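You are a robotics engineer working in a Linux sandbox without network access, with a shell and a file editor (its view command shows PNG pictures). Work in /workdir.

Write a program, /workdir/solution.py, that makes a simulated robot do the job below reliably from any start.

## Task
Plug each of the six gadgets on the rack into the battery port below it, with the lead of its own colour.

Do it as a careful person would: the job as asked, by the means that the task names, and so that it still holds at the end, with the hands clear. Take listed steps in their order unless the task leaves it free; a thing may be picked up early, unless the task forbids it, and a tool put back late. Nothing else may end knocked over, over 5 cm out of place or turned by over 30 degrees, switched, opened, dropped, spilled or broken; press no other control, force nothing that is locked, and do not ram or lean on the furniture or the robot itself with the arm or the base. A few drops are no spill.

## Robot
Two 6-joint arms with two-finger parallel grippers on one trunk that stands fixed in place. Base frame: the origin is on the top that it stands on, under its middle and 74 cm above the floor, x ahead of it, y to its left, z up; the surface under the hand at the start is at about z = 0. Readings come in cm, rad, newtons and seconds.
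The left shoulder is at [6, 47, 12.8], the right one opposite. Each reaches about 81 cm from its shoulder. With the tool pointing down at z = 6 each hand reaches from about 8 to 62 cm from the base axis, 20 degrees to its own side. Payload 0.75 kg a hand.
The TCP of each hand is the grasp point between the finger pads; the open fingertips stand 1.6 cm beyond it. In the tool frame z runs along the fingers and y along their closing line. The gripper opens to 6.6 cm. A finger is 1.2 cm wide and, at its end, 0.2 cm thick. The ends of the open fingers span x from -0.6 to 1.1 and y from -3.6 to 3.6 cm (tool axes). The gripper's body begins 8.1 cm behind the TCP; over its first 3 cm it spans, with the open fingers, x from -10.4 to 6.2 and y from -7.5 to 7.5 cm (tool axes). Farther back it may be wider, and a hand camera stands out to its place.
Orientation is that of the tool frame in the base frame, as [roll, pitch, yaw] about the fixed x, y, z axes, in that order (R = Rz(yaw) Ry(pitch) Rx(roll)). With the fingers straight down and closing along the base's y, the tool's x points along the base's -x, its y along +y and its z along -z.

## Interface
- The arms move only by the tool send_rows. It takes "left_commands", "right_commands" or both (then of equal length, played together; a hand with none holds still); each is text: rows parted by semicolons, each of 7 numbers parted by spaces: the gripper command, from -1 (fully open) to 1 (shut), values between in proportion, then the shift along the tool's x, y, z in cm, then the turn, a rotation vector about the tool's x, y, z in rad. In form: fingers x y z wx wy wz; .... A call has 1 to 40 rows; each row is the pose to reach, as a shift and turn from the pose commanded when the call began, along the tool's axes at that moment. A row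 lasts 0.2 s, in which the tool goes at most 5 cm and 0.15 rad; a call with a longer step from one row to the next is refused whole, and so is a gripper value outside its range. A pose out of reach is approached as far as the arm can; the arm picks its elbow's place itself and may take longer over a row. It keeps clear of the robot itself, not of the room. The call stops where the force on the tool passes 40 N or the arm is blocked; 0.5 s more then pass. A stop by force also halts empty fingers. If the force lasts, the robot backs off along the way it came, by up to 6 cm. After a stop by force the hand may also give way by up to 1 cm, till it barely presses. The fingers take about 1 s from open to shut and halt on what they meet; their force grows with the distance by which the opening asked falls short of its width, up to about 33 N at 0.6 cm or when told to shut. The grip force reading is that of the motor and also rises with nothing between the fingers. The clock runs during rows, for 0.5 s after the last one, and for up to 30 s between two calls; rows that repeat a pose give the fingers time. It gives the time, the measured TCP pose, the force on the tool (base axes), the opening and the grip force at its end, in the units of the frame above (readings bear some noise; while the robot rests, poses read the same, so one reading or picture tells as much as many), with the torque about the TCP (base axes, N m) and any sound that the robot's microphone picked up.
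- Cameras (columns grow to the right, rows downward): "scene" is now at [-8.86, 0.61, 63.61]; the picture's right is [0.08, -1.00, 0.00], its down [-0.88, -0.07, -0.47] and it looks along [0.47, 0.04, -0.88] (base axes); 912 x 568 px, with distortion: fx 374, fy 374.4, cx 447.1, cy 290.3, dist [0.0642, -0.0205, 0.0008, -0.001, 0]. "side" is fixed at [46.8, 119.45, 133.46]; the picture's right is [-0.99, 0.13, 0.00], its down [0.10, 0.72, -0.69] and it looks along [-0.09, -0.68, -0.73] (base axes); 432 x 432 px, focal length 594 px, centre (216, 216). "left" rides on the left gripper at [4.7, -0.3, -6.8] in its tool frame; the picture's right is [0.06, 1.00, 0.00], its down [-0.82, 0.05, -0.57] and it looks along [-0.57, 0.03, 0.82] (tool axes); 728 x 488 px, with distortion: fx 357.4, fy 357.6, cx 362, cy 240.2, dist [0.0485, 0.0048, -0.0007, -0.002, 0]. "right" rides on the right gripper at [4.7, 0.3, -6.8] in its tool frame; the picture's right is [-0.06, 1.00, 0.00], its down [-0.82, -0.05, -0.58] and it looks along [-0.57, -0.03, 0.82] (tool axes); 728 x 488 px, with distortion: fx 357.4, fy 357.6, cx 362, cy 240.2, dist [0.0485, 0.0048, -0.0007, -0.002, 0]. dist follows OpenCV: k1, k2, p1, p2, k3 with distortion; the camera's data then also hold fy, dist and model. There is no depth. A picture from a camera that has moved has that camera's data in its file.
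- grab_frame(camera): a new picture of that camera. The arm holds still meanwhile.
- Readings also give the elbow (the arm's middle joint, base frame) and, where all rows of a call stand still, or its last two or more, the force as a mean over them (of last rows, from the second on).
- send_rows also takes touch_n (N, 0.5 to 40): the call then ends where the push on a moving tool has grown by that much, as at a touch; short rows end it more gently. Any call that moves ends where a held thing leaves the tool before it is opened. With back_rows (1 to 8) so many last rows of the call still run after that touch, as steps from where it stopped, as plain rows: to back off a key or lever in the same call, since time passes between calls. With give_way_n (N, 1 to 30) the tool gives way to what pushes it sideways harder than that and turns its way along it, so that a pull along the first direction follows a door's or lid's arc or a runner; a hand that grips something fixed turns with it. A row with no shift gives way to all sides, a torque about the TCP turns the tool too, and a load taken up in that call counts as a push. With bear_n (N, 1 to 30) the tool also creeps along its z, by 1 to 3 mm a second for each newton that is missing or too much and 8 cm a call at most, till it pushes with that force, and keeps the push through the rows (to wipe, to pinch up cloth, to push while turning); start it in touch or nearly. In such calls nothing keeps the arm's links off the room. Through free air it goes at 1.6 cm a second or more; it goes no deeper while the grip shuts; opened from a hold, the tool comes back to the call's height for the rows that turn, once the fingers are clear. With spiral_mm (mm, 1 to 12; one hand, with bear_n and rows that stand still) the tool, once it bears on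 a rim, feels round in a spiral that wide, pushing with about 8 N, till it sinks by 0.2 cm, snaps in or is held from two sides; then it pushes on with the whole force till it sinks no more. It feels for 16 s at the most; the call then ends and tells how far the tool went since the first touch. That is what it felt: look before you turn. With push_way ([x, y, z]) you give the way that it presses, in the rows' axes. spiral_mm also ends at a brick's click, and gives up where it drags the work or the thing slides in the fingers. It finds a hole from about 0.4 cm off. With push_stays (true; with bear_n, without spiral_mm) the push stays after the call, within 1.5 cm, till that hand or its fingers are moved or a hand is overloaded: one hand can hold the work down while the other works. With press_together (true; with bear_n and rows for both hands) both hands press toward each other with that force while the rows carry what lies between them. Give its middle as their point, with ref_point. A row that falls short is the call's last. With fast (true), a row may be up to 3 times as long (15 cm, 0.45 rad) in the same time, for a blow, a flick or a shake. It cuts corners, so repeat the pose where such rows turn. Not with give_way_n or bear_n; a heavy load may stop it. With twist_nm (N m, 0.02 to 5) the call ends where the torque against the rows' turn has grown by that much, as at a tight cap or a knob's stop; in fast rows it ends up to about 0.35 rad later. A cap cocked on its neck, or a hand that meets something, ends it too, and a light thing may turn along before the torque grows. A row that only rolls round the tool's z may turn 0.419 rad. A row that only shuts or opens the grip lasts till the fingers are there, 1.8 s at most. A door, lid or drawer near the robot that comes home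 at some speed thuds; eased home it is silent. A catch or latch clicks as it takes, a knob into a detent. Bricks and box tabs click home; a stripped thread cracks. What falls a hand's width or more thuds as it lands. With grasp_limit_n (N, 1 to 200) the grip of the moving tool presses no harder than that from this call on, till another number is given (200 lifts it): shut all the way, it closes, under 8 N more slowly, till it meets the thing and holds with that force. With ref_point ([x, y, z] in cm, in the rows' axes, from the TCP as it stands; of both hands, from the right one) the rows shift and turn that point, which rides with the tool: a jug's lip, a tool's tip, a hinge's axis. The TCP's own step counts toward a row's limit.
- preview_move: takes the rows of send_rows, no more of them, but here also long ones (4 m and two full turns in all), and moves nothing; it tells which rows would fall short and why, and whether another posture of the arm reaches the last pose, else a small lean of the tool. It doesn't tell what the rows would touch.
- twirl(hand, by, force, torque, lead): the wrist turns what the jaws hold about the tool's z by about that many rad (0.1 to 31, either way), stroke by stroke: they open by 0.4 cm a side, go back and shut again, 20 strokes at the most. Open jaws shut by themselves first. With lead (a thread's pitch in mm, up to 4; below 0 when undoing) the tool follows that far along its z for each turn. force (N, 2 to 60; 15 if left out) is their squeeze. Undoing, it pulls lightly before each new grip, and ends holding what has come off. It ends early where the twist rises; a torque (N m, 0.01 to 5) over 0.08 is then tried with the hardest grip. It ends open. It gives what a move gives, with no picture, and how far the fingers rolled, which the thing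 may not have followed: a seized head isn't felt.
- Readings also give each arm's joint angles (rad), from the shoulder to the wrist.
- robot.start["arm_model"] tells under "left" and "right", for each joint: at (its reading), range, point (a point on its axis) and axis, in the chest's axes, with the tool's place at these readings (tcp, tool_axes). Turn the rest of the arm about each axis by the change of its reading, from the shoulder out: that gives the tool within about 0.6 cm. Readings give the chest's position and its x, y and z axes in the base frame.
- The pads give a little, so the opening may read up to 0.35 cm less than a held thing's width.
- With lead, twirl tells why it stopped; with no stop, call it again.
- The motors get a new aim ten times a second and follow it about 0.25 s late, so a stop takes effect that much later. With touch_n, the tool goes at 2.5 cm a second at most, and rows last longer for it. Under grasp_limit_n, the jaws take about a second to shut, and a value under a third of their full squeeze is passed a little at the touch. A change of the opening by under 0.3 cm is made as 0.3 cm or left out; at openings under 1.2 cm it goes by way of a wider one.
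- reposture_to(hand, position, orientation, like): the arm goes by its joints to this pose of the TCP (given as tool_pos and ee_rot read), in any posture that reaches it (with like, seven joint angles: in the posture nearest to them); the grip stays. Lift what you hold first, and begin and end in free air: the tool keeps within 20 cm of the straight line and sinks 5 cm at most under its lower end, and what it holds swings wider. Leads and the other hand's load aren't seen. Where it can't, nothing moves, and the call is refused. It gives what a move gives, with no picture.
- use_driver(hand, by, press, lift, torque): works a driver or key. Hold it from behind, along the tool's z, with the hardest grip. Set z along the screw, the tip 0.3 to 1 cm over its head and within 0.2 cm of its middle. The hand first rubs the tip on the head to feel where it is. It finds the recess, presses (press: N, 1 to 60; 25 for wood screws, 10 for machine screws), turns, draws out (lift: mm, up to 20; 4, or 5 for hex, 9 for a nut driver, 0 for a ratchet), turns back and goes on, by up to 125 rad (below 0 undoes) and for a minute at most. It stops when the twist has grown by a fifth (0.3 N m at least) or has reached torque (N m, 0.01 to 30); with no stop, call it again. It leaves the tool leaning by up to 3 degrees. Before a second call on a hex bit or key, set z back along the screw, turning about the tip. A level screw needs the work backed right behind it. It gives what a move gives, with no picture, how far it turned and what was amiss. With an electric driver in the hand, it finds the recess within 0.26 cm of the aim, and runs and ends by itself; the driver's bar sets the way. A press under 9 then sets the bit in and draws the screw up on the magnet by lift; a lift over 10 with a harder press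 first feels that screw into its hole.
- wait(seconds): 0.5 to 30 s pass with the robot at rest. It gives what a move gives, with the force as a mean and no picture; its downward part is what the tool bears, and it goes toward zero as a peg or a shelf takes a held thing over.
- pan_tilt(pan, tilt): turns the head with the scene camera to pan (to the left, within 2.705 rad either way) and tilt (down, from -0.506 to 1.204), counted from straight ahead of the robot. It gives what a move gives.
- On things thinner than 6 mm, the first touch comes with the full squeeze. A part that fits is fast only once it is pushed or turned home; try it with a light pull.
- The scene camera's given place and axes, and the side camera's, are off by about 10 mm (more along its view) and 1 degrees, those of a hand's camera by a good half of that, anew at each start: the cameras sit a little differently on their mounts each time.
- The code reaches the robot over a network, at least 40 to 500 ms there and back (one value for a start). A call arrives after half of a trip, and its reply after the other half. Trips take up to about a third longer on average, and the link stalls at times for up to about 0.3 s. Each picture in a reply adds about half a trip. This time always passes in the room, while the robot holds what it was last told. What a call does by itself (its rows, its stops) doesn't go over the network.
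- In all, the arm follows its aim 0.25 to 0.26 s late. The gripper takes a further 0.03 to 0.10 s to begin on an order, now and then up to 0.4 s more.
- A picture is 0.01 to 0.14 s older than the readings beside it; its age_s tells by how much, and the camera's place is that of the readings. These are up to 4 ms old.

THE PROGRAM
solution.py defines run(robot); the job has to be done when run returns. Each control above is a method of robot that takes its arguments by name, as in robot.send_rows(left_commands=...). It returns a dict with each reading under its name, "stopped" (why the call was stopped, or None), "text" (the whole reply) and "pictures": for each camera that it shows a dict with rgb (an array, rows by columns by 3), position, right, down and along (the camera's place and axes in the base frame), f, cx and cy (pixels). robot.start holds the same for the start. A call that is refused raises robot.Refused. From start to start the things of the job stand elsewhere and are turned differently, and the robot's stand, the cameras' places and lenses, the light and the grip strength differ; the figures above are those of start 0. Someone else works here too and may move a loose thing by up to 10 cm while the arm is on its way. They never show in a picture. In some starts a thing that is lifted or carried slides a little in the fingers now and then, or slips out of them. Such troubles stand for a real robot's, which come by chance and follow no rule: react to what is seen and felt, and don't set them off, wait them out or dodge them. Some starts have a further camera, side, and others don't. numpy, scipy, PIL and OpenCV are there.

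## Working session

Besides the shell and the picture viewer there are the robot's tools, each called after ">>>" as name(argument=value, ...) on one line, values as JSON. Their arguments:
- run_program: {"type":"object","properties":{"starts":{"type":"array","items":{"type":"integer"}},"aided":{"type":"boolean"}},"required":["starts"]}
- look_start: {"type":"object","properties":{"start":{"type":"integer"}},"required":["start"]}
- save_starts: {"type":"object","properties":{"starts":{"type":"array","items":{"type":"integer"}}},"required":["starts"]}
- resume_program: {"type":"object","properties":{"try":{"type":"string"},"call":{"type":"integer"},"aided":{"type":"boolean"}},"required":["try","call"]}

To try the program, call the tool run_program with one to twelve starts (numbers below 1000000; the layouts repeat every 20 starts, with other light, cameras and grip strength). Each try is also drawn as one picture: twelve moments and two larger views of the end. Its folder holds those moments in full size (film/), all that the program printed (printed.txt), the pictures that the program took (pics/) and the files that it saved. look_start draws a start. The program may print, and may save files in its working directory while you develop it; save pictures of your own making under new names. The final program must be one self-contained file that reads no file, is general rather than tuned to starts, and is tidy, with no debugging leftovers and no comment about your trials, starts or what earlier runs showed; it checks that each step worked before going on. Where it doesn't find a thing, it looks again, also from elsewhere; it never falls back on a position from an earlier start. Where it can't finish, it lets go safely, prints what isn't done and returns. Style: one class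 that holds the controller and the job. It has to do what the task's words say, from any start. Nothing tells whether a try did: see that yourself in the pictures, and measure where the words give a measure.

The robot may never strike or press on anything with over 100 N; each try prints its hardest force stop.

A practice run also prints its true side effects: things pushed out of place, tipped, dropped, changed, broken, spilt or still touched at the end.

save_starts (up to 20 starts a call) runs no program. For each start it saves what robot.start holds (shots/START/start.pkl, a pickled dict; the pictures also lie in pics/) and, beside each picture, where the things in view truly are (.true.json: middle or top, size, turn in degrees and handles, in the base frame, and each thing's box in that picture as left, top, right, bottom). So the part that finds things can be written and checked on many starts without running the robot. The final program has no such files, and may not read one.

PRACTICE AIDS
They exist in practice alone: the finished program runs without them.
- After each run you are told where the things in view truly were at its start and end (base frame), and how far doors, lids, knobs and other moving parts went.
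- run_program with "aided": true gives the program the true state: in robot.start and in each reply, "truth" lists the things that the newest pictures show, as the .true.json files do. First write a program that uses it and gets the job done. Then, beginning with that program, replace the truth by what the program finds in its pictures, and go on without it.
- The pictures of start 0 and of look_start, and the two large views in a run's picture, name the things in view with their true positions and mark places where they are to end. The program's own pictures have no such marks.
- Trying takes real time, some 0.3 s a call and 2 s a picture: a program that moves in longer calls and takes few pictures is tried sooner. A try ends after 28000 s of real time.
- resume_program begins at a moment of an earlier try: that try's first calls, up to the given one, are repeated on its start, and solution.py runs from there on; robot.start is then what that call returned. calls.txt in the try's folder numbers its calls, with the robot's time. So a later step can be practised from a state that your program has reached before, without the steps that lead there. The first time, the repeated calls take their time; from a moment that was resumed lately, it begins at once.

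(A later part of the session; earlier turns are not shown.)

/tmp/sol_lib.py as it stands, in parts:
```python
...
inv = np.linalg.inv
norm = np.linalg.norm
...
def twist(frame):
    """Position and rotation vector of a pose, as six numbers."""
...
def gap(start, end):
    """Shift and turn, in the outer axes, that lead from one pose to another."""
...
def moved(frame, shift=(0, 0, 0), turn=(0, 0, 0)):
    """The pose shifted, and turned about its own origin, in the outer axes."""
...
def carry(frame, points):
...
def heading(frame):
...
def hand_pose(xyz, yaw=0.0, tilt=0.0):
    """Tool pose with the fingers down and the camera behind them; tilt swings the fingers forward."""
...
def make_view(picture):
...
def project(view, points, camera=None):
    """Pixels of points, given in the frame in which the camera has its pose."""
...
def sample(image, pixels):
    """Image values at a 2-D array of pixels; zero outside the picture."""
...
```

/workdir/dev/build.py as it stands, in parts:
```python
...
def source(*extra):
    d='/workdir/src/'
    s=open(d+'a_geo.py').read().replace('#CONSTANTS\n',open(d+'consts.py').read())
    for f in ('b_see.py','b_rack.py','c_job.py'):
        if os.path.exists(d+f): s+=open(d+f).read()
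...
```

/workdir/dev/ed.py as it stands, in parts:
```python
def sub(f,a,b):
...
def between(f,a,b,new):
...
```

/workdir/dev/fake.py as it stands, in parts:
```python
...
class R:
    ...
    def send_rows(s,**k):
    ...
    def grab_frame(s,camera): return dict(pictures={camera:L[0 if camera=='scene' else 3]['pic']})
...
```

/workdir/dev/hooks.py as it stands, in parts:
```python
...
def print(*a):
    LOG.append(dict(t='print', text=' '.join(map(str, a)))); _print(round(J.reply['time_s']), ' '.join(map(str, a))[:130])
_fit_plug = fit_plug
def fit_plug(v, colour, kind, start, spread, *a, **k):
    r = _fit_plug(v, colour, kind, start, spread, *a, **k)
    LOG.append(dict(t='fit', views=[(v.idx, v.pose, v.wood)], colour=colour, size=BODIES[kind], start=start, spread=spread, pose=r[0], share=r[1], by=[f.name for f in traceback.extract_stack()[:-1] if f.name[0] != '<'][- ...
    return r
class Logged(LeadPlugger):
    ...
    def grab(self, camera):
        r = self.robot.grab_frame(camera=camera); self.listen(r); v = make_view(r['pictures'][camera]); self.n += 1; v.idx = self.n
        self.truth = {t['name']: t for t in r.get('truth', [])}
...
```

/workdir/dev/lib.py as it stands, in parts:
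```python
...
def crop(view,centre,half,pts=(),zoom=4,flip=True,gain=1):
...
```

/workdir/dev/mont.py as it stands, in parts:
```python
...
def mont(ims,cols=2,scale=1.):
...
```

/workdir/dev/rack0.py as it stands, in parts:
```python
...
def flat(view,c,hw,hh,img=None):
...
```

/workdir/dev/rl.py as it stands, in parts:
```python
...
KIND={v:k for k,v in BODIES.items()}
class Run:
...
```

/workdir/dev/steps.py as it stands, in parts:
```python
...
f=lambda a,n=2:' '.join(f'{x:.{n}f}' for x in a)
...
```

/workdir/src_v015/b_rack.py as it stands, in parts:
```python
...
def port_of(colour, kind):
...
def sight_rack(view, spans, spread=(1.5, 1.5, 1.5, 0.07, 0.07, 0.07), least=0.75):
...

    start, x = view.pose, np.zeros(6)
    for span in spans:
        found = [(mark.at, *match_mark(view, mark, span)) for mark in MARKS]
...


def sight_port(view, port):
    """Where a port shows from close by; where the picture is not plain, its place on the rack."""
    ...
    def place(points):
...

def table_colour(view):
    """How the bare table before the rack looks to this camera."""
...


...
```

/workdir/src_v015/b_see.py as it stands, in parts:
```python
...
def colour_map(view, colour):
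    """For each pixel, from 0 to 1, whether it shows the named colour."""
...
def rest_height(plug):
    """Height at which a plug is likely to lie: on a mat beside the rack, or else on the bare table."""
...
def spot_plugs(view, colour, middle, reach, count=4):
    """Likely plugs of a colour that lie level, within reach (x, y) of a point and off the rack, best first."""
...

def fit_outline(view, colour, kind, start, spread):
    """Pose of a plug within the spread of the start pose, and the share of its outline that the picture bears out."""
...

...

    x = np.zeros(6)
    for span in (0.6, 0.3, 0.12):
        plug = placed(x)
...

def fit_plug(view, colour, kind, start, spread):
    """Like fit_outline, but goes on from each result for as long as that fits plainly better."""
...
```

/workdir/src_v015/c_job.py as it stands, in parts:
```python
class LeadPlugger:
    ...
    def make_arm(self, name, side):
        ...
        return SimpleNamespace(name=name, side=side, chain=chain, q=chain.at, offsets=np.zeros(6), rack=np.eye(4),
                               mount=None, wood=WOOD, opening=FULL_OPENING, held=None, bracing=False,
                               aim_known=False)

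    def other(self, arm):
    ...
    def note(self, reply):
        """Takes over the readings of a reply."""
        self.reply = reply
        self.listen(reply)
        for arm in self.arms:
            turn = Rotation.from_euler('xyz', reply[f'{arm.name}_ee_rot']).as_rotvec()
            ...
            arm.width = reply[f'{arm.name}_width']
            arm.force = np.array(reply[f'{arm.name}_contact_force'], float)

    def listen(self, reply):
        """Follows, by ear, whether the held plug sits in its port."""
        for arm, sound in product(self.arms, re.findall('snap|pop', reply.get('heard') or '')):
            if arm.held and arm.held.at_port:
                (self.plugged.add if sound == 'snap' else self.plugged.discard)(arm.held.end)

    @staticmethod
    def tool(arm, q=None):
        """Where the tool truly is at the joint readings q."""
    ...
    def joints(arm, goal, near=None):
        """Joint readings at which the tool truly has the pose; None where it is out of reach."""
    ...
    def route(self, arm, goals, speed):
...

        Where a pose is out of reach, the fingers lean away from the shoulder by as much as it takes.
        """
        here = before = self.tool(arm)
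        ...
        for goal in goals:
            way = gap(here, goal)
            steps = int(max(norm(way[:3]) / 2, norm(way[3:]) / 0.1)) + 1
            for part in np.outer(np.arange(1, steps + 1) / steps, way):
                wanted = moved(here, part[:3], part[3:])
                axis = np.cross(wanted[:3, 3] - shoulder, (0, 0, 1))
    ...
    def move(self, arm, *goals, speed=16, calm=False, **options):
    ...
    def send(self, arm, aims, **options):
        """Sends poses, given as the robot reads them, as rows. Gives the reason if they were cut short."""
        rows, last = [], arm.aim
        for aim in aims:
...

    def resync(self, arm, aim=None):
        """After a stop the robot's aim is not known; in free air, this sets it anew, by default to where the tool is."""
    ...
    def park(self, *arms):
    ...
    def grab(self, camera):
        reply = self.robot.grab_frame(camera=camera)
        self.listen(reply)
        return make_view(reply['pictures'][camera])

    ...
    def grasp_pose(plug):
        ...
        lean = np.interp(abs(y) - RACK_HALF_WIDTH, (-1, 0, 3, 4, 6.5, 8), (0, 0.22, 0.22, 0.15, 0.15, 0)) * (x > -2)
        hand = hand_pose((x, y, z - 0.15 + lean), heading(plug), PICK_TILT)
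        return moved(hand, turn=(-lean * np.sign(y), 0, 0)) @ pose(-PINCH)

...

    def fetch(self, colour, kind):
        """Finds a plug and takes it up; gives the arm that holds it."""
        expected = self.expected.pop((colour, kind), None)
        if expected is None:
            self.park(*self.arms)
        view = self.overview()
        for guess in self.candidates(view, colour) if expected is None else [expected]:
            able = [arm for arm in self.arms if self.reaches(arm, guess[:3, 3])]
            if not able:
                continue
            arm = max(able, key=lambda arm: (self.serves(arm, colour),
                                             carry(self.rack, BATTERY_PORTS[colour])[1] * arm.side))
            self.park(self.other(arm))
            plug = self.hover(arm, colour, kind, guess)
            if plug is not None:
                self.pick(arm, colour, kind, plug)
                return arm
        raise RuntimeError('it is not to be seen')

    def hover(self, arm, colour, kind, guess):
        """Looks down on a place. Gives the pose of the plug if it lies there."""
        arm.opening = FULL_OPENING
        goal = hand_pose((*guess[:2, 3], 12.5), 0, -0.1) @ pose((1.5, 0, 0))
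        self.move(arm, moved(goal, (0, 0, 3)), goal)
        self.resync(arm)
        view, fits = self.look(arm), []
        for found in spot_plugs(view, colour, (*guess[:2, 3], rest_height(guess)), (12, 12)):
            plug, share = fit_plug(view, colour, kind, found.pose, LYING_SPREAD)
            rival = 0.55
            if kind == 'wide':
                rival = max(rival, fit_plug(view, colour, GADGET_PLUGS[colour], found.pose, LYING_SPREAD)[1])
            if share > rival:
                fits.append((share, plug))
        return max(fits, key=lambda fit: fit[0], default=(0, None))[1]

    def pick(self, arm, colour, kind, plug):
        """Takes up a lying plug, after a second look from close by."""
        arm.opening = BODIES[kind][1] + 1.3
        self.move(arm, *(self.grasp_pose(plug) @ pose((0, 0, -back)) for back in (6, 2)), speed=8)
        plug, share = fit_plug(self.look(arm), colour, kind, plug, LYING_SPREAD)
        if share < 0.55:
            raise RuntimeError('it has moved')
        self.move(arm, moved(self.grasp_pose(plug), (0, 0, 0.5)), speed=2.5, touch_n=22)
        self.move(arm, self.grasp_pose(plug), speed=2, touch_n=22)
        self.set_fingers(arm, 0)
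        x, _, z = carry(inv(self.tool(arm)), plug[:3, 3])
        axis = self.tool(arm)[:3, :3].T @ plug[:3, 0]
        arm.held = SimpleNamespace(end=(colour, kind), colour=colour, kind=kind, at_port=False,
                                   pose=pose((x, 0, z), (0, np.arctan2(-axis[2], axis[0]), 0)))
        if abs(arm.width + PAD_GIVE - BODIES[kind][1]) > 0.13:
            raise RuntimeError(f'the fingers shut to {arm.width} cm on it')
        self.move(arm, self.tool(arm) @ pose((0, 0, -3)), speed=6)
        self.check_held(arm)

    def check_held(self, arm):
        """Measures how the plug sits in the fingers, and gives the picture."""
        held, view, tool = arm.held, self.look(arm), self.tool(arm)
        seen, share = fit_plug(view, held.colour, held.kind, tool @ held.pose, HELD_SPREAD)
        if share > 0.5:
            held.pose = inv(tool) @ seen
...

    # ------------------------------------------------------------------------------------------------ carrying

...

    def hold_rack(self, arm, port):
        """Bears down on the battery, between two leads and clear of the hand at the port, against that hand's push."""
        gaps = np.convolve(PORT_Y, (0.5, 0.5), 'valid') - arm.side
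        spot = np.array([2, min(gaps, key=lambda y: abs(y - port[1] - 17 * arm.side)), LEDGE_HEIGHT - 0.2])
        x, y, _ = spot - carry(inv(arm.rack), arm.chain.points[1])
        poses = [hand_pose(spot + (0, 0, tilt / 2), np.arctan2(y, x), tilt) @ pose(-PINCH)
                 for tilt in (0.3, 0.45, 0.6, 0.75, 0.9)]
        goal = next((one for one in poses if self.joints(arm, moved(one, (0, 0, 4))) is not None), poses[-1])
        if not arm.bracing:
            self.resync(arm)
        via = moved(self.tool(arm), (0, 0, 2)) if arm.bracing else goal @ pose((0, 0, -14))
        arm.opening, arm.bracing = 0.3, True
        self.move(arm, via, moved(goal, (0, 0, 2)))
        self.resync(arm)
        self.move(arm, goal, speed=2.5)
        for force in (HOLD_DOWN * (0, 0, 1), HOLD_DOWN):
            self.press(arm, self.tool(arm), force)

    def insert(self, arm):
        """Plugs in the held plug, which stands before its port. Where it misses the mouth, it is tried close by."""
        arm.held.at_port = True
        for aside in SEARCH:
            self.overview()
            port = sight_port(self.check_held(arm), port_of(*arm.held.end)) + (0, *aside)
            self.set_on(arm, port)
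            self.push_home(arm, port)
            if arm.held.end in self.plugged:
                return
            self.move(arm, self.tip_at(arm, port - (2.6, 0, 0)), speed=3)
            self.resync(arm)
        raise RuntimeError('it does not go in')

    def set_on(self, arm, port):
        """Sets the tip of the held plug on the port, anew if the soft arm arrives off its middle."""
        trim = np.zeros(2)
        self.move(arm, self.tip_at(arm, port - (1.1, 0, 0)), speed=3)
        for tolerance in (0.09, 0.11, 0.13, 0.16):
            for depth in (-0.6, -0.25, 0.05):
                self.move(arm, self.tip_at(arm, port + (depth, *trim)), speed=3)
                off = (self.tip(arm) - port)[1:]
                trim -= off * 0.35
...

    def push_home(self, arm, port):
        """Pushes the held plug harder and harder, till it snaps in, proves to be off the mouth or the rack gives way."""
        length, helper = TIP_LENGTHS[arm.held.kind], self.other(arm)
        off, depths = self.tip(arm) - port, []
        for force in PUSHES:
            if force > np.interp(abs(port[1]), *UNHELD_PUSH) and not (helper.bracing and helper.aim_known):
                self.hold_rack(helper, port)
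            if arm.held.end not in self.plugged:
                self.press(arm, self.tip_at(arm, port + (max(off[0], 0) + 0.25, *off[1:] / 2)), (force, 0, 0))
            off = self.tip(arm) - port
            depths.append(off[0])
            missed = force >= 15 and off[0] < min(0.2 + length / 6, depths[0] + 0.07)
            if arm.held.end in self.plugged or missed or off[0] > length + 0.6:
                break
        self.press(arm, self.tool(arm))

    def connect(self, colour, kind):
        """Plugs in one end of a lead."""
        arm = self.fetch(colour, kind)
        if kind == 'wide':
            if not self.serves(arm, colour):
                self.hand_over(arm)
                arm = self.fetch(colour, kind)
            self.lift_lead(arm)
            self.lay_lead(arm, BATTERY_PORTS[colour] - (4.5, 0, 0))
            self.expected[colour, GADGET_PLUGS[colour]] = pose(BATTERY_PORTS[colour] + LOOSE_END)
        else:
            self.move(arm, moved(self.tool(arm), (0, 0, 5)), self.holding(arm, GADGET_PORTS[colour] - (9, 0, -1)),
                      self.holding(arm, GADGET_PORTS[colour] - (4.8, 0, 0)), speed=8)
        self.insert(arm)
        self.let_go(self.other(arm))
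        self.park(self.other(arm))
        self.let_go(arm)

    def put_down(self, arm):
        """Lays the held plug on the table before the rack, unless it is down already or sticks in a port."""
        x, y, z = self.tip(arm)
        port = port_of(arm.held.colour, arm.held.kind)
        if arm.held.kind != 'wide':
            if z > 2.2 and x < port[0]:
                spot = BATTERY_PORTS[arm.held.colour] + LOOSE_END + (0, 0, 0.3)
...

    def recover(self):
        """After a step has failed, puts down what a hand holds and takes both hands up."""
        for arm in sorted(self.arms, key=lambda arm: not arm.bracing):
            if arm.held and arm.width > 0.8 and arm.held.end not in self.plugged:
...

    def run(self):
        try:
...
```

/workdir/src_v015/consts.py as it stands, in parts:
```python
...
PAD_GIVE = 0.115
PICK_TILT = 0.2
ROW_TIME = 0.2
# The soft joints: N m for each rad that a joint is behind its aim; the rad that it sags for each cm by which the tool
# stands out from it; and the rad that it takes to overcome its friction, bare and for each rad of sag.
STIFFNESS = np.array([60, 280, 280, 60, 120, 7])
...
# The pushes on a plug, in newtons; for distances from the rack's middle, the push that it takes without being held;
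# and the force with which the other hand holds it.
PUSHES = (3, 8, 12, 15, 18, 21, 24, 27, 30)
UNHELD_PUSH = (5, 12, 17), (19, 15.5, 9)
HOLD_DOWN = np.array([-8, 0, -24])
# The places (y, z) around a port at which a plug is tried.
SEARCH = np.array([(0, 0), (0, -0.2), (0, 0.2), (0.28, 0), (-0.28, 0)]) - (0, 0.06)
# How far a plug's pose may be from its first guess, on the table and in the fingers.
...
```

View /tmp/b.png

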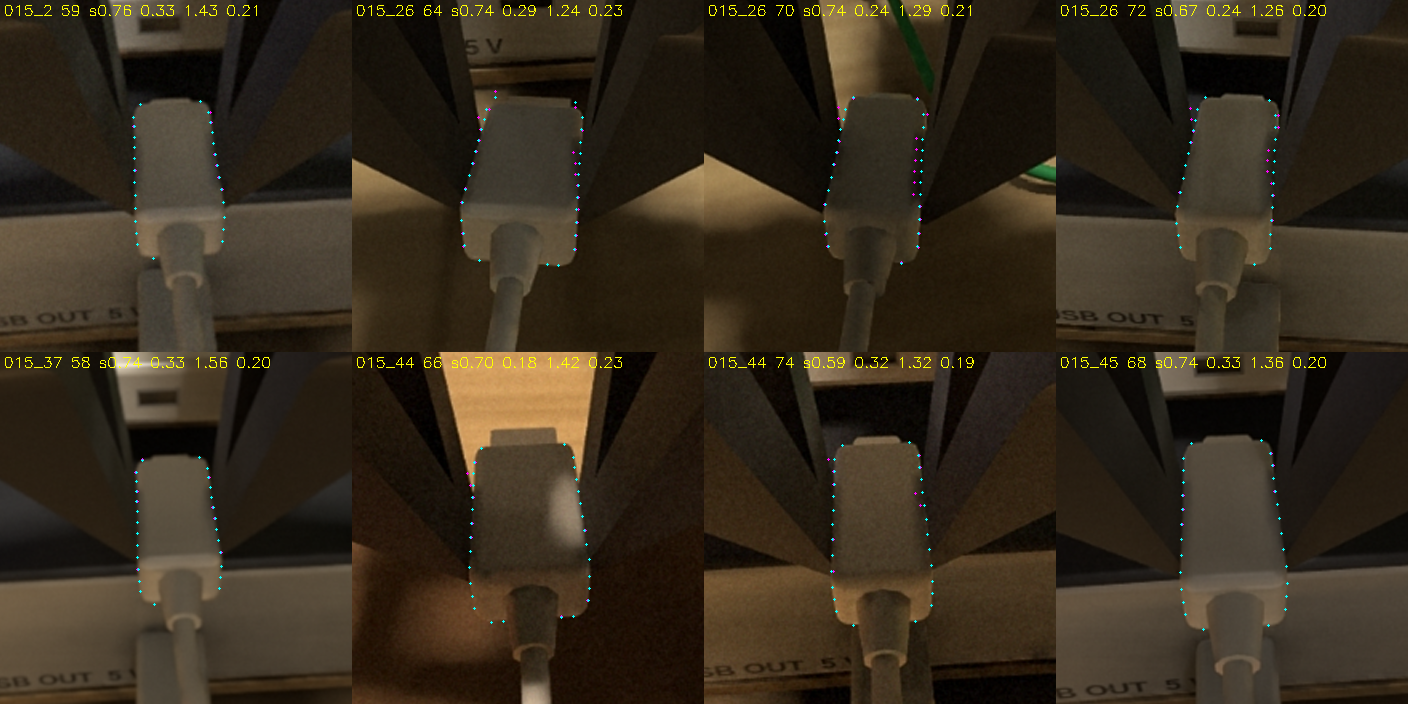

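```bash
cd /workdir && python3 - <<'E'
import sys; sys.path.insert(0,'dev')
from ed import *
J='c_job.py'
sub('consts.py','''# The places (y, z) around a port at which a plug is tried.
SEARCH = np.array([(0, 0), (0, -0.2), (0, 0.2), (0.28, 0), (-0.28, 0)]) - (0, 0.06)''','''# How far below a port's middle a plug is aimed, as it rides up under the push, and the places (y, z) tried around that.
AIM_BELOW = {'wide': 0.04, 'narrow': 0.13, 'round': 0.06}
SEARCH = ((0, 0), (0, -0.17), (0, 0.2), (0.28, 0), (-0.28, 0))''')
sub('consts.py','''PICK_TILT = 0.2
''','''PICK_TILT = 0.2
# How far the fingertips reach below the middle of a plug that they hold.
GRIP_DEPTH = 0.25
''')
sub('b_see.py','def fit_outline(view, colour, kind, start, spread):','def fit_outline(view, colour, kind, start, spread, spans=(0.6, 0.3, 0.12)):')
sub('b_see.py','for span in (0.6, 0.3, 0.12):','for span in spans:')
sub(J,'''        reply = self.robot.grab_frame(camera=camera)
        self.listen(reply)
        return make_view(reply['pictures'][camera])''','''        return make_view(self.robot.grab_frame(camera=camera)['pictures'][camera])''')
sub('/workdir/dev/hooks.py'," self.listen(r);","")
between(J,'''    def listen''','''    @staticmethod
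    def tool''','')
sub(J,'''        """Takes over the readings of a reply."""
        self.reply = reply
        self.listen(reply)
''','''        """Takes over the readings of a reply, and follows by ear whether a held plug sits in its port."""
        self.reply = reply
''')
sub(J,'''            arm.force = np.array(reply[f'{arm.name}_contact_force'], float)
''','''            if arm.held and arm.held.at_port:
                for sound in re.findall('snap|pop', reply.get('heard') or ''):
                    (self.plugged.add if sound == 'snap' else self.plugged.discard)(arm.held.end)
''')
sub(J,'''held=None, bracing=False,
                               aim_known=False)''','''held=None, on_rack=False,
                               bracing=False, aim_known=False)''')
# long way round
sub(J,'''            way = gap(here, goal)
            steps = int(max(norm(way[:3]) / 2''','''            way = gap(here, goal)
            if abs(path[-1][5] + way[5] * arm.chain.axes[5, 2]) > np.pi:
                way[3:] *= 1 - 2 * np.pi / norm(way[3:])
            steps = int(max(norm(way[:3]) / 2''')
sub(J,'''        Where a pose is out of reach, the fingers lean away from the shoulder by as much as it takes.
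''','''        The wrist turns the way round that it can. Where a pose is out of reach, the fingers lean away from the
        shoulder by as much as it takes.
''')
# send: aim after a short fall
between(J,'''        rows, last = [], arm.aim''','    def resync','''        rows = [arm.aim]
        for aim in aims:
            last, way = rows[-1], gap(rows[-1], aim)
            steps = int(max(norm(way[:3]) / 4.8, norm(way[3:]) / 0.135) / (3 if options.get('fast') else 1)) + 1
            rows += [moved(last, way[:3] * k / steps, way[3:] * k / steps) for k in range(1, steps + 1)]
        grip = 1 - 2 * arm.opening / FULL_OPENING
        text = ';'.join(' '.join(f'{value:.5f}' for value in (grip, *twist(inv(arm.aim) @ row))) for row in rows[1:])
        self.note(self.robot.send_rows(**{f'{arm.name}_commands': text}, **options))
        short = re.search(r'as far as the arm can: row (\\d+).*', self.reply['text'])
        arm.aim = rows[int(short[1]) if short else -1]
        arm.aim_known &= not short
        if self.reply['stopped']:
            for each in self.arms:
                each.aim, each.aim_known, each.bracing = each.read, False, False
        return self.reply['stopped'] or short and f'the {arm.name} hand went only {short[0]}'

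''')
between(J,'''        hand = hand_pose((x, y, z - 0.15 + lean)''','''        return moved(hand''','''        hand = hand_pose((x, y, z - GRIP_DEPTH + lean / 3), heading(plug), PICK_TILT)
''')
between(J,'    def fetch','    def hover','''    def fetch(self, colour, kind):
        """Finds a plug and takes it up. Gives the arm that holds it, or None if it is not to be seen."""
        def guesses():
            if (colour, kind) in self.expected:
                self.overview()
                yield self.expected.pop((colour, kind))
            self.park(*self.arms)
            yield from self.candidates(self.overview(), colour)

        for guess in guesses():
            able = [arm for arm in self.arms if self.reaches(arm, guess[:3, 3])]
            if not able:
                continue
            arm = max(able, key=lambda arm: (self.serves(arm, colour),
                                             carry(self.rack, BATTERY_PORTS[colour])[1] * arm.side))
            self.park(self.other(arm))
            plug = self.hover(arm, colour, kind, guess)
            if plug is not None:
                self.pick(arm, colour, kind, plug)
                return arm
        return None

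''')
between(J,'    def hover','    # ------------------------------------------------------------------------------------------------ carrying','''    def hover(self, arm, colour, kind, guess):
        """Looks down on a place. Gives the pose of the plug if it lies there, or sticks in its port close by."""
        arm.opening = FULL_OPENING
        goal = hand_pose((*guess[:2, 3], 12.5), 0, -0.1) @ pose((1.5, 0, 0))
        self.move(arm, moved(goal, (0, 0, 3)), goal)
        self.resync(arm)
        view, fits = self.look(arm), []
        for found in spot_plugs(view, colour, (*guess[:2, 3], rest_height(guess)), (12, 12), 5):
            plug, share = fit_plug(view, colour, kind, found.pose, LYING_SPREAD)
            rival = 0.55
            if kind == 'wide':
                rival = max(rival, fit_outline(view, colour, GADGET_PLUGS[colour], found.pose, LYING_SPREAD)[1])
            if share > rival:
                fits.append((share, plug))
        plug, share = fit_outline(view, colour, kind, pose(port_of(colour, kind) - (1.7, 0, 0)), STUCK_SPREAD)
        return max(fits, key=lambda fit: fit[0], default=(share, plug if share > 0.6 else None))[1]

    def pick(self, arm, colour, kind, plug):
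        """Takes hold of a plug after a second look from close by, and again if the grip proves too shallow."""
        opening = arm.opening = BODIES[kind][1] + 1.1
        self.move(arm, *(self.grasp_pose(plug) @ pose((0, 0, -back)) for back in (9, 2)), speed=8)
        plug, share = fit_plug(self.look(arm), colour, kind, plug, LYING_SPREAD)
        if share < 0.55:
            raise RuntimeError('it has moved')
        grasp, at_port = self.grasp_pose(plug), norm(plug[:3, 3] - port_of(colour, kind) + (1.7, 0, 0)) < 1
        for _ in range(2):
            self.move(arm, moved(grasp, (0, 0, 0.5)), speed=2.5, touch_n=22)
            if arm.held:
                self.set_fingers(arm, opening)
            self.move(arm, grasp, speed=2, touch_n=22)
            self.set_fingers(arm, 0)
            seen = inv(self.tool(arm)) @ plug
            arm.held = SimpleNamespace(end=(colour, kind), colour=colour, kind=kind, at_port=at_port, source=grasp,
                                       pose=pose(seen[:3, 3] * (1, 0, 1), (0, np.arctan2(-seen[2, 0], seen[0, 0]), 0)))
            if abs(arm.width + PAD_GIVE - BODIES[kind][1] - 0.03) > 0.15:
                raise RuntimeError(f'the fingers shut to {arm.width} cm on it')
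            if at_port:
                return
            self.move(arm, self.tool(arm) @ pose((0, 0, -3)), speed=6)
            self.check_held(arm, self.look(arm))
            lack = arm.held.pose[2, 3] + GRIP_DEPTH - PINCH[2]
            if lack < 0.35:
                return
            grasp = moved(grasp, (0, 0, -min(lack, 0.5) * 0.7))

    def check_held(self, arm, view):
        """Measures how the plug sits in the fingers; tells whether it shows there."""
        held, tool = arm.held, self.tool(arm)
        kept = fit_outline(view, *held.end, tool @ held.pose, HELD_SPREAD, (0.25, 0.12))
        slid = fit_plug(view, *held.end, tool @ held.pose, HELD_SPREAD)
        seen, share = slid if slid[1] > kept[1] + 0.13 else kept
        if share > 0.45:
            held.pose = inv(tool) @ seen
        if arm.width < 0.8 or np.any(held.pose[[0, 2], 3] > PINCH[[0, 2]] + (0.6, 0.4)):
            raise RuntimeError('it has slid in the fingers')
        return share > 0.45

    def let_go(self, arm):
        """Frees the fingers from what they hold or bear on, and takes them up and away."""
        if arm.held:
            self.set_fingers(arm, 2.8)
        if arm.on_rack:
            self.press(arm, self.tool(arm))
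        arm.held, arm.on_rack, arm.bracing, here = None, False, False, self.tool(arm)
        if here[2, 3] < 14:
            self.move(arm, here @ pose((-0.3, 0, -2)), here @ pose((-0.3, 0, here[2, 3] - 16)), speed=10)

''')
between(J,'    def hold_rack','    def set_on','''    def hold_rack(self, arm, port):
        """Bears down on the battery, beside the leads and clear of the hand at the port, against that hand's push."""
        if not arm.on_rack or carry(self.tool(arm), PINCH)[0] < 1:
            gaps = np.convolve(PORT_Y, (0.5, 0.5), 'valid') - arm.side
            y = min(*gaps, (RACK_HALF_WIDTH - 3) * arm.side, key=lambda y: abs(y - port[1] - 17 * arm.side))
            spot = np.array([2, y, LEDGE_HEIGHT - 0.2])
            x, y, _ = spot - carry(inv(arm.rack), arm.chain.points[1])
            poses = [hand_pose(spot + (0, 0, tilt / 2), np.arctan2(y, x), tilt) @ pose(-PINCH)
                     for tilt in (0.3, 0.45, 0.6, 0.75, 0.9)]
            goal = next((one for one in poses if self.joints(arm, moved(one, (0, 0, 4))) is not None), poses[-1])
            self.let_go(arm)
            self.resync(arm)
            arm.opening, arm.on_rack = 0.3, True
            self.move(arm, goal @ pose((0, 0, -14)), moved(goal, (0, 0, 1.5)))
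            self.move(arm, goal, speed=2.5)
        arm.bracing = True
        for force in (HOLD_DOWN, HOLD_BACK):
            self.press(arm, self.tool(arm), force)

    def insert(self, arm):
        """Plugs in the held plug, which stands before its port. Where it misses the mouth, it is tried close by."""
        held, helper = arm.held, self.other(arm)
        held.at_port = True
        self.expected[held.end] = pose(port_of(*held.end) - (4, 0, 0))
        for count, (y, z) in enumerate(SEARCH):
            self.overview()
            view = self.look(arm)
            if not self.check_held(arm, view) and count:
                raise RuntimeError('it has turned in the fingers')
            port = port_of(*held.end)
            if self.tip(arm)[0] < port[0] - 0.5:
                port = sight_port(view, port) + (0, y, z - AIM_BELOW[held.kind])
                self.set_on(arm, port)
            gave_way = self.push_home(arm, port)
            if held.end in self.plugged:
                return
            if helper.bracing:
                self.press(helper, self.tool(helper), HOLD_DOWN)
                helper.bracing = False
            self.move(arm, self.tip_at(arm, port - (2.6, 0, 0)), speed=3)
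            if gave_way:
                raise RuntimeError('it or the rack gives way')
            self.resync(arm)
        raise RuntimeError('it does not go in')

''')
between(J,'    def push_home','    def recover','''    def push_home(self, arm, port):
        """Pushes the held plug harder and harder, till it snaps in or proves to be off the mouth.

        Tells whether the hand went on farther than the plug can go.
        """
        length, helper = TIP_LENGTHS[arm.held.kind], self.other(arm)
        off, depths = self.tip(arm) - port, []
        for force in PUSHES:
            if force > np.interp(abs(port[1]), *UNHELD_PUSH) and not helper.bracing:
                self.hold_rack(helper, port)
            if arm.held.end not in self.plugged:
                self.press(arm, self.tip_at(arm, port + (max(off[0], 0) + 0.25, *off[1:] / 2)), (force, 0, 0))
            off = self.tip(arm) - port
            depths.append(off[0])
            missed = force >= 15 and off[0] < min(0.2 + length / 6, depths[0] + 0.07)
            if arm.held.end in self.plugged or missed or off[0] > length + 0.5:
                break
        self.press(arm, self.tool(arm))
        return off[0] > length + 0.5

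    def connect(self, colour, kind):
        """Plugs in one end of a lead."""
        arm = self.fetch(colour, kind)
        if arm and kind == 'wide' and not self.serves(arm, colour):
            self.hand_over(arm)
            arm = self.fetch(colour, kind)
        if arm is None:
            raise RuntimeError('it is not to be seen')
        if kind == 'wide' and not arm.held.at_port:
            self.lift_lead(arm)
            self.lay_lead(arm, BATTERY_PORTS[colour] - (4.5, 0, 0))
            self.expected[colour, GADGET_PLUGS[colour]] = pose(BATTERY_PORTS[colour] + LOOSE_END)
        elif not arm.held.at_port:
            self.move(arm, moved(self.tool(arm), (0, 0, 5)), self.holding(arm, GADGET_PORTS[colour] - (9, 0, -1)),
                      self.holding(arm, GADGET_PORTS[colour] - (4.8, 0, 0)), speed=8)
        self.insert(arm)
        self.let_go(self.other(arm))
        self.park(self.other(arm))
        self.let_go(arm)

    def put_down(self, arm):
        """Lays the held plug back where it was, or before the rack; one that stood on its edge is laid flat."""
        held, (x, y, z) = arm.held, self.tip(arm)
        if held.at_port and x > port_of(*held.end)[0] - 0.5:
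            return
        if not held.at_port and norm(gap(self.tool(arm), held.source)[:3]) < 8:
            if arm.width + PAD_GIVE < BODIES[held.kind][1] - 0.12:
                self.roll_over(arm)
            else:
                self.move(arm, moved(held.source, (0, 0, 0.3)), speed=5)
        elif held.kind != 'wide':
            spot = BATTERY_PORTS[held.colour] + LOOSE_END + (0, 0, 0.5)
            self.move(arm, self.tip_at(arm, (min(x, -6), y, z)), self.holding(arm, spot), speed=8)
        elif z > 12:
            self.lay_lead(arm, np.array([-6, np.clip(y, -18, 18), 0.9]))
        elif x < 0:
            self.move(arm, self.holding(arm, (-6, y, z)), self.holding(arm, (-6, y, 1.2)), speed=6)

    def roll_over(self, arm):
        """Turns the held plug about its length, just over the table, so far that it falls flat when let go."""
        plug, grasp = self.tool(arm) @ arm.held.pose, inv(arm.held.pose)
        ways = [moved(plug, (0, 0, 0.7)) @ pose(rotvec=(roll, 0, 0)) @ grasp for roll in (-0.85, 0.85)]
        goal = min(ways, key=lambda way: (self.joints(arm, way) is None, way[0, 3] - way[1, 3] / 2))
        self.move(arm, moved(self.tool(arm), (0, 0, 1)), goal, speed=3)

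''')
sub('consts.py','''# and the force with which the other hand holds it.''','''# and the forces with which the other hand holds it down, and down and back.''')
sub('consts.py','UNHELD_PUSH = (5, 12, 17), (19, 15.5, 9)\nHOLD_DOWN = np.array([-8, 0, -24])','UNHELD_PUSH = (5, 12, 17), (18.5, 13, 9)\nHOLD_DOWN = (0, 0, -24)\nHOLD_BACK = (-8, 0, -24)')
sub(J,"key=lambda arm: not arm.bracing","key=lambda arm: not arm.on_rack")
between(J,'    def run(self)',None,'''    def work_on(self, colour, kind):
        """Tries a few times to plug in one end, if it is its turn."""
        for _ in range(3):
            if (colour, kind) in self.plugged or kind != 'wide' and (colour, 'wide') not in self.plugged:
                return
            try:
                self.connect(colour, kind)
            except self.troubles as trouble:
                print(f'{colour} {kind} plug: {trouble}')
                self.recover()

    def run(self):
        try:
            self.park(*self.arms)
            self.find_rack()
            for arm in self.arms:
                self.survey(arm)
                self.park(arm)
            ends = self.plan()
            for _ in range(2):
                for end in ends:
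                    self.work_on(*end)
                self.park(*self.arms)
                view = self.overview()
                self.plugged = {end for end in self.plugged if shows_plugged(view, *end)}
        except self.troubles as trouble:
            print(f'Cannot go on: {trouble}')
        missing = [f'{colour} {kind} plug' for colour in HUES for kind in ('wide', GADGET_PLUGS[colour])
                   if (colour, kind) not in self.plugged]
        print('Not plugged in: ' + ', '.join(missing) if missing else 'All six gadgets are plugged in.')
''')
sub('b_rack.py','def table_colour','''def shows_plugged(view, colour, kind):
    """Whether the plug's colour shows where its body stands out from its port."""
    top = port_of(colour, kind) + np.array([[(x, y, 0.6) for x in (-2.3, -1.9, -1.5) for y in (-0.25, 0, 0.25)]])
    return sample(colour_map(view, colour), project(view, top)).mean() > 0.5


def table_colour''')
s=open('dev/hooks.py').read()
s=s.replace('_fit_plug = fit_plug\ndef fit_plug(','_fit_plug = fit_outline\ndef fit_outline(').replace("if f.name[0] != '<'","if f.name[0] != '<' and f.name != 'fit_plug'")
open('dev/hooks.py','w').write(s)
E
python3 dev/build.py dev/hooks.py dev/full.py && cat > /tmp/b.py <<'E'
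import sys; sys.path.insert(0,'/workdir/dev')
from steps import *
def val(view,colour,kind):
    top = port_of(colour, kind) + np.array([[(x, y, 0.6) for x in (-2.3, -1.9, -1.5) for y in (-0.25, 0, 0.25)]])
    return sample(colour_map(view, colour), project(view, top)).mean()
ims=[]
for d in sorted(glob.glob('/workdir/runs/015*')):
    R=Run(d); O=[l for l in R.L if l['t']=='over']; S=[s for s in steps(R) if s['colour']=='orange' and s['kind']=='wide'][0]
    o=''
    for l in (O[0],[l for l in S['L'] if l['t']=='over'][0]):
        v=R.view(l['idx'],l['pose'],l['wood']); o+=' | '+f([val(v,c,k) for c in HUES for k in('wide',GADGET_PLUGS[c])],1)
    print(R.name,o)
    if R.name[-2:] in('54','44'): ims.append(crop(v,project(v,np.array([0,0,4.])),160,[(project(v,np.array([(2,20,5.8),(2,-20,5.8)])),(0,0,255))],2.2,False)[170:560])
    for l in R.fits:
        if l['by']=='check_held':
            v=R.view(*l['views'][0]); k=KIND[l['size']]
            a=fit_outline(v,l['colour'],k,l['start'],HELD_SPREAD,(.25,.12)); e=twist(inv(l['pose'])@a[0]@pose((2.2,0,0)))-(2.2,0,0,0,0,0)
            if norm(e[:3])>.12: print('   ',l['colour'],k,l['views'][0][0],'kept %.2f slid %.2f'%(a[1],l['share']),f(e))
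cv2.imwrite('/tmp/b.png',mont(ims,2))
E
python3 /tmp/b.py
```

```text
015_2  | 0.0 0.4 0.0 0.0 0.0 0.1 0.1 0.2 0.0 0.0 0.0 0.3 | 0.0 0.4 1.0 1.0 1.0 1.0 1.0 1.0 1.0 1.0 1.0 1.0
015_26  | 0.0 0.2 0.0 0.0 0.0 0.1 0.0 0.4 0.0 0.0 0.0 0.1 | 0.0 0.2 1.0 1.0 1.0 1.0 1.0 1.0 1.0 1.0 1.0 1.0
    white wide 64 kept 0.79 slid 0.74 -0.00 0.01 -0.13 0.00 0.04 0.00
015_37  | 0.0 0.6 0.0 0.0 0.0 0.1 0.2 0.1 0.0 0.0 0.0 0.5 | 0.0 0.6 1.0 1.0 1.0 1.0 1.0 1.0 1.0 1.0 1.0 1.0
015_44  | 0.0 0.3 0.0 0.0 0.0 0.1 0.0 0.4 0.0 0.0 0.0 0.2 | 0.0 0.3 1.0 1.0 1.0 1.0 1.0 1.0 1.0 1.0 1.0 1.0
    green narrow 46 kept 0.91 slid 0.92 -0.45 0.01 0.56 0.00 -0.33 -0.00
    green narrow 48 kept 0.57 slid 0.66 0.84 -0.05 -0.63 -0.00 0.14 -0.00
    green narrow 50 kept 0.82 slid 0.80 -0.18 -0.08 -0.91 0.00 0.28 -0.03
    green narrow 52 kept 0.61 slid 0.88 -0.38 0.06 1.23 0.00 -0.38 0.02
    green narrow 54 kept 0.85 slid 0.94 0.30 -0.02 -0.73 0.00 0.31 -0.01
    green narrow 60 kept 0.91 slid 0.91 -0.07 0.01 0.22 0.00 -0.15 0.01
015_45  | 0.0 0.3 0.0 0.0 0.0 0.1 0.1 0.2 0.0 0.0 0.0 0.3 | 0.0 0.3 1.0 1.0 1.0 1.0 1.0 1.0 1.0 1.0 1.0 1.0
015_47  | 0.0 0.5 0.0 0.0 0.0 0.0 0.0 0.5 0.0 0.0 0.0 0.4 | 0.0 0.4 1.0 1.0 1.0 1.0 1.0 1.0 1.0 1.0 1.0 0.9
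015_49  | 0.0 0.3 0.0 0.0 0.0 0.1 0.0 0.2 0.0 0.0 0.0 0.3 | 0.0 0.3 1.0 1.0 1.0 1.0 1.0 1.0 1.0 1.0 1.0 1.0
015_50  | 0.0 0.3 0.0 0.0 0.0 0.1 0.0 0.5 0.0 0.0 0.0 0.3 | 0.0 0.3 1.0 1.0 1.0 1.0 1.0 1.0 1.0 1.0 1.0 1.0
015_52  | 0.0 0.4 0.0 0.0 0.0 0.0 0.0 0.4 0.0 0.0 0.0 0.4 | 0.0 0.3 1.0 1.0 1.0 1.0 1.0 1.0 1.0 1.0 1.0 1.0
    yellow wide 36 kept 0.39 slid 0.71 0.13 0.00 0.39 0.00 -0.10 -0.00
015_53  | 0.0 0.6 0.0 0.0 0.0 0.0 0.1 0.4 0.0 0.0 0.0 0.4 | 0.0 0.6 1.0 1.0 1.0 1.0 1.0 1.0 1.0 1.0 1.0 0.9
015_54  | 0.0 0.3 0.0 0.0 0.0 0.0 0.0 0.4 0.0 0.0 0.0 0.3 | 0.0 0.2 1.0 1.0 1.0 1.0 1.0 1.0 1.0 1.0 1.0 0.1
    yellow wide 36 kept 0.42 slid 0.94 0.57 -0.04 0.51 0.00 -0.13 -0.02
015_56  | 0.0 0.4 0.0 0.0 0.0 0.1 0.3 0.1 0.0 0.0 0.0 0.4 | 0.0 0.4 1.0 1.0 1.0 1.0 1.0 1.0 1.0 1.0 1.0 1.0
```

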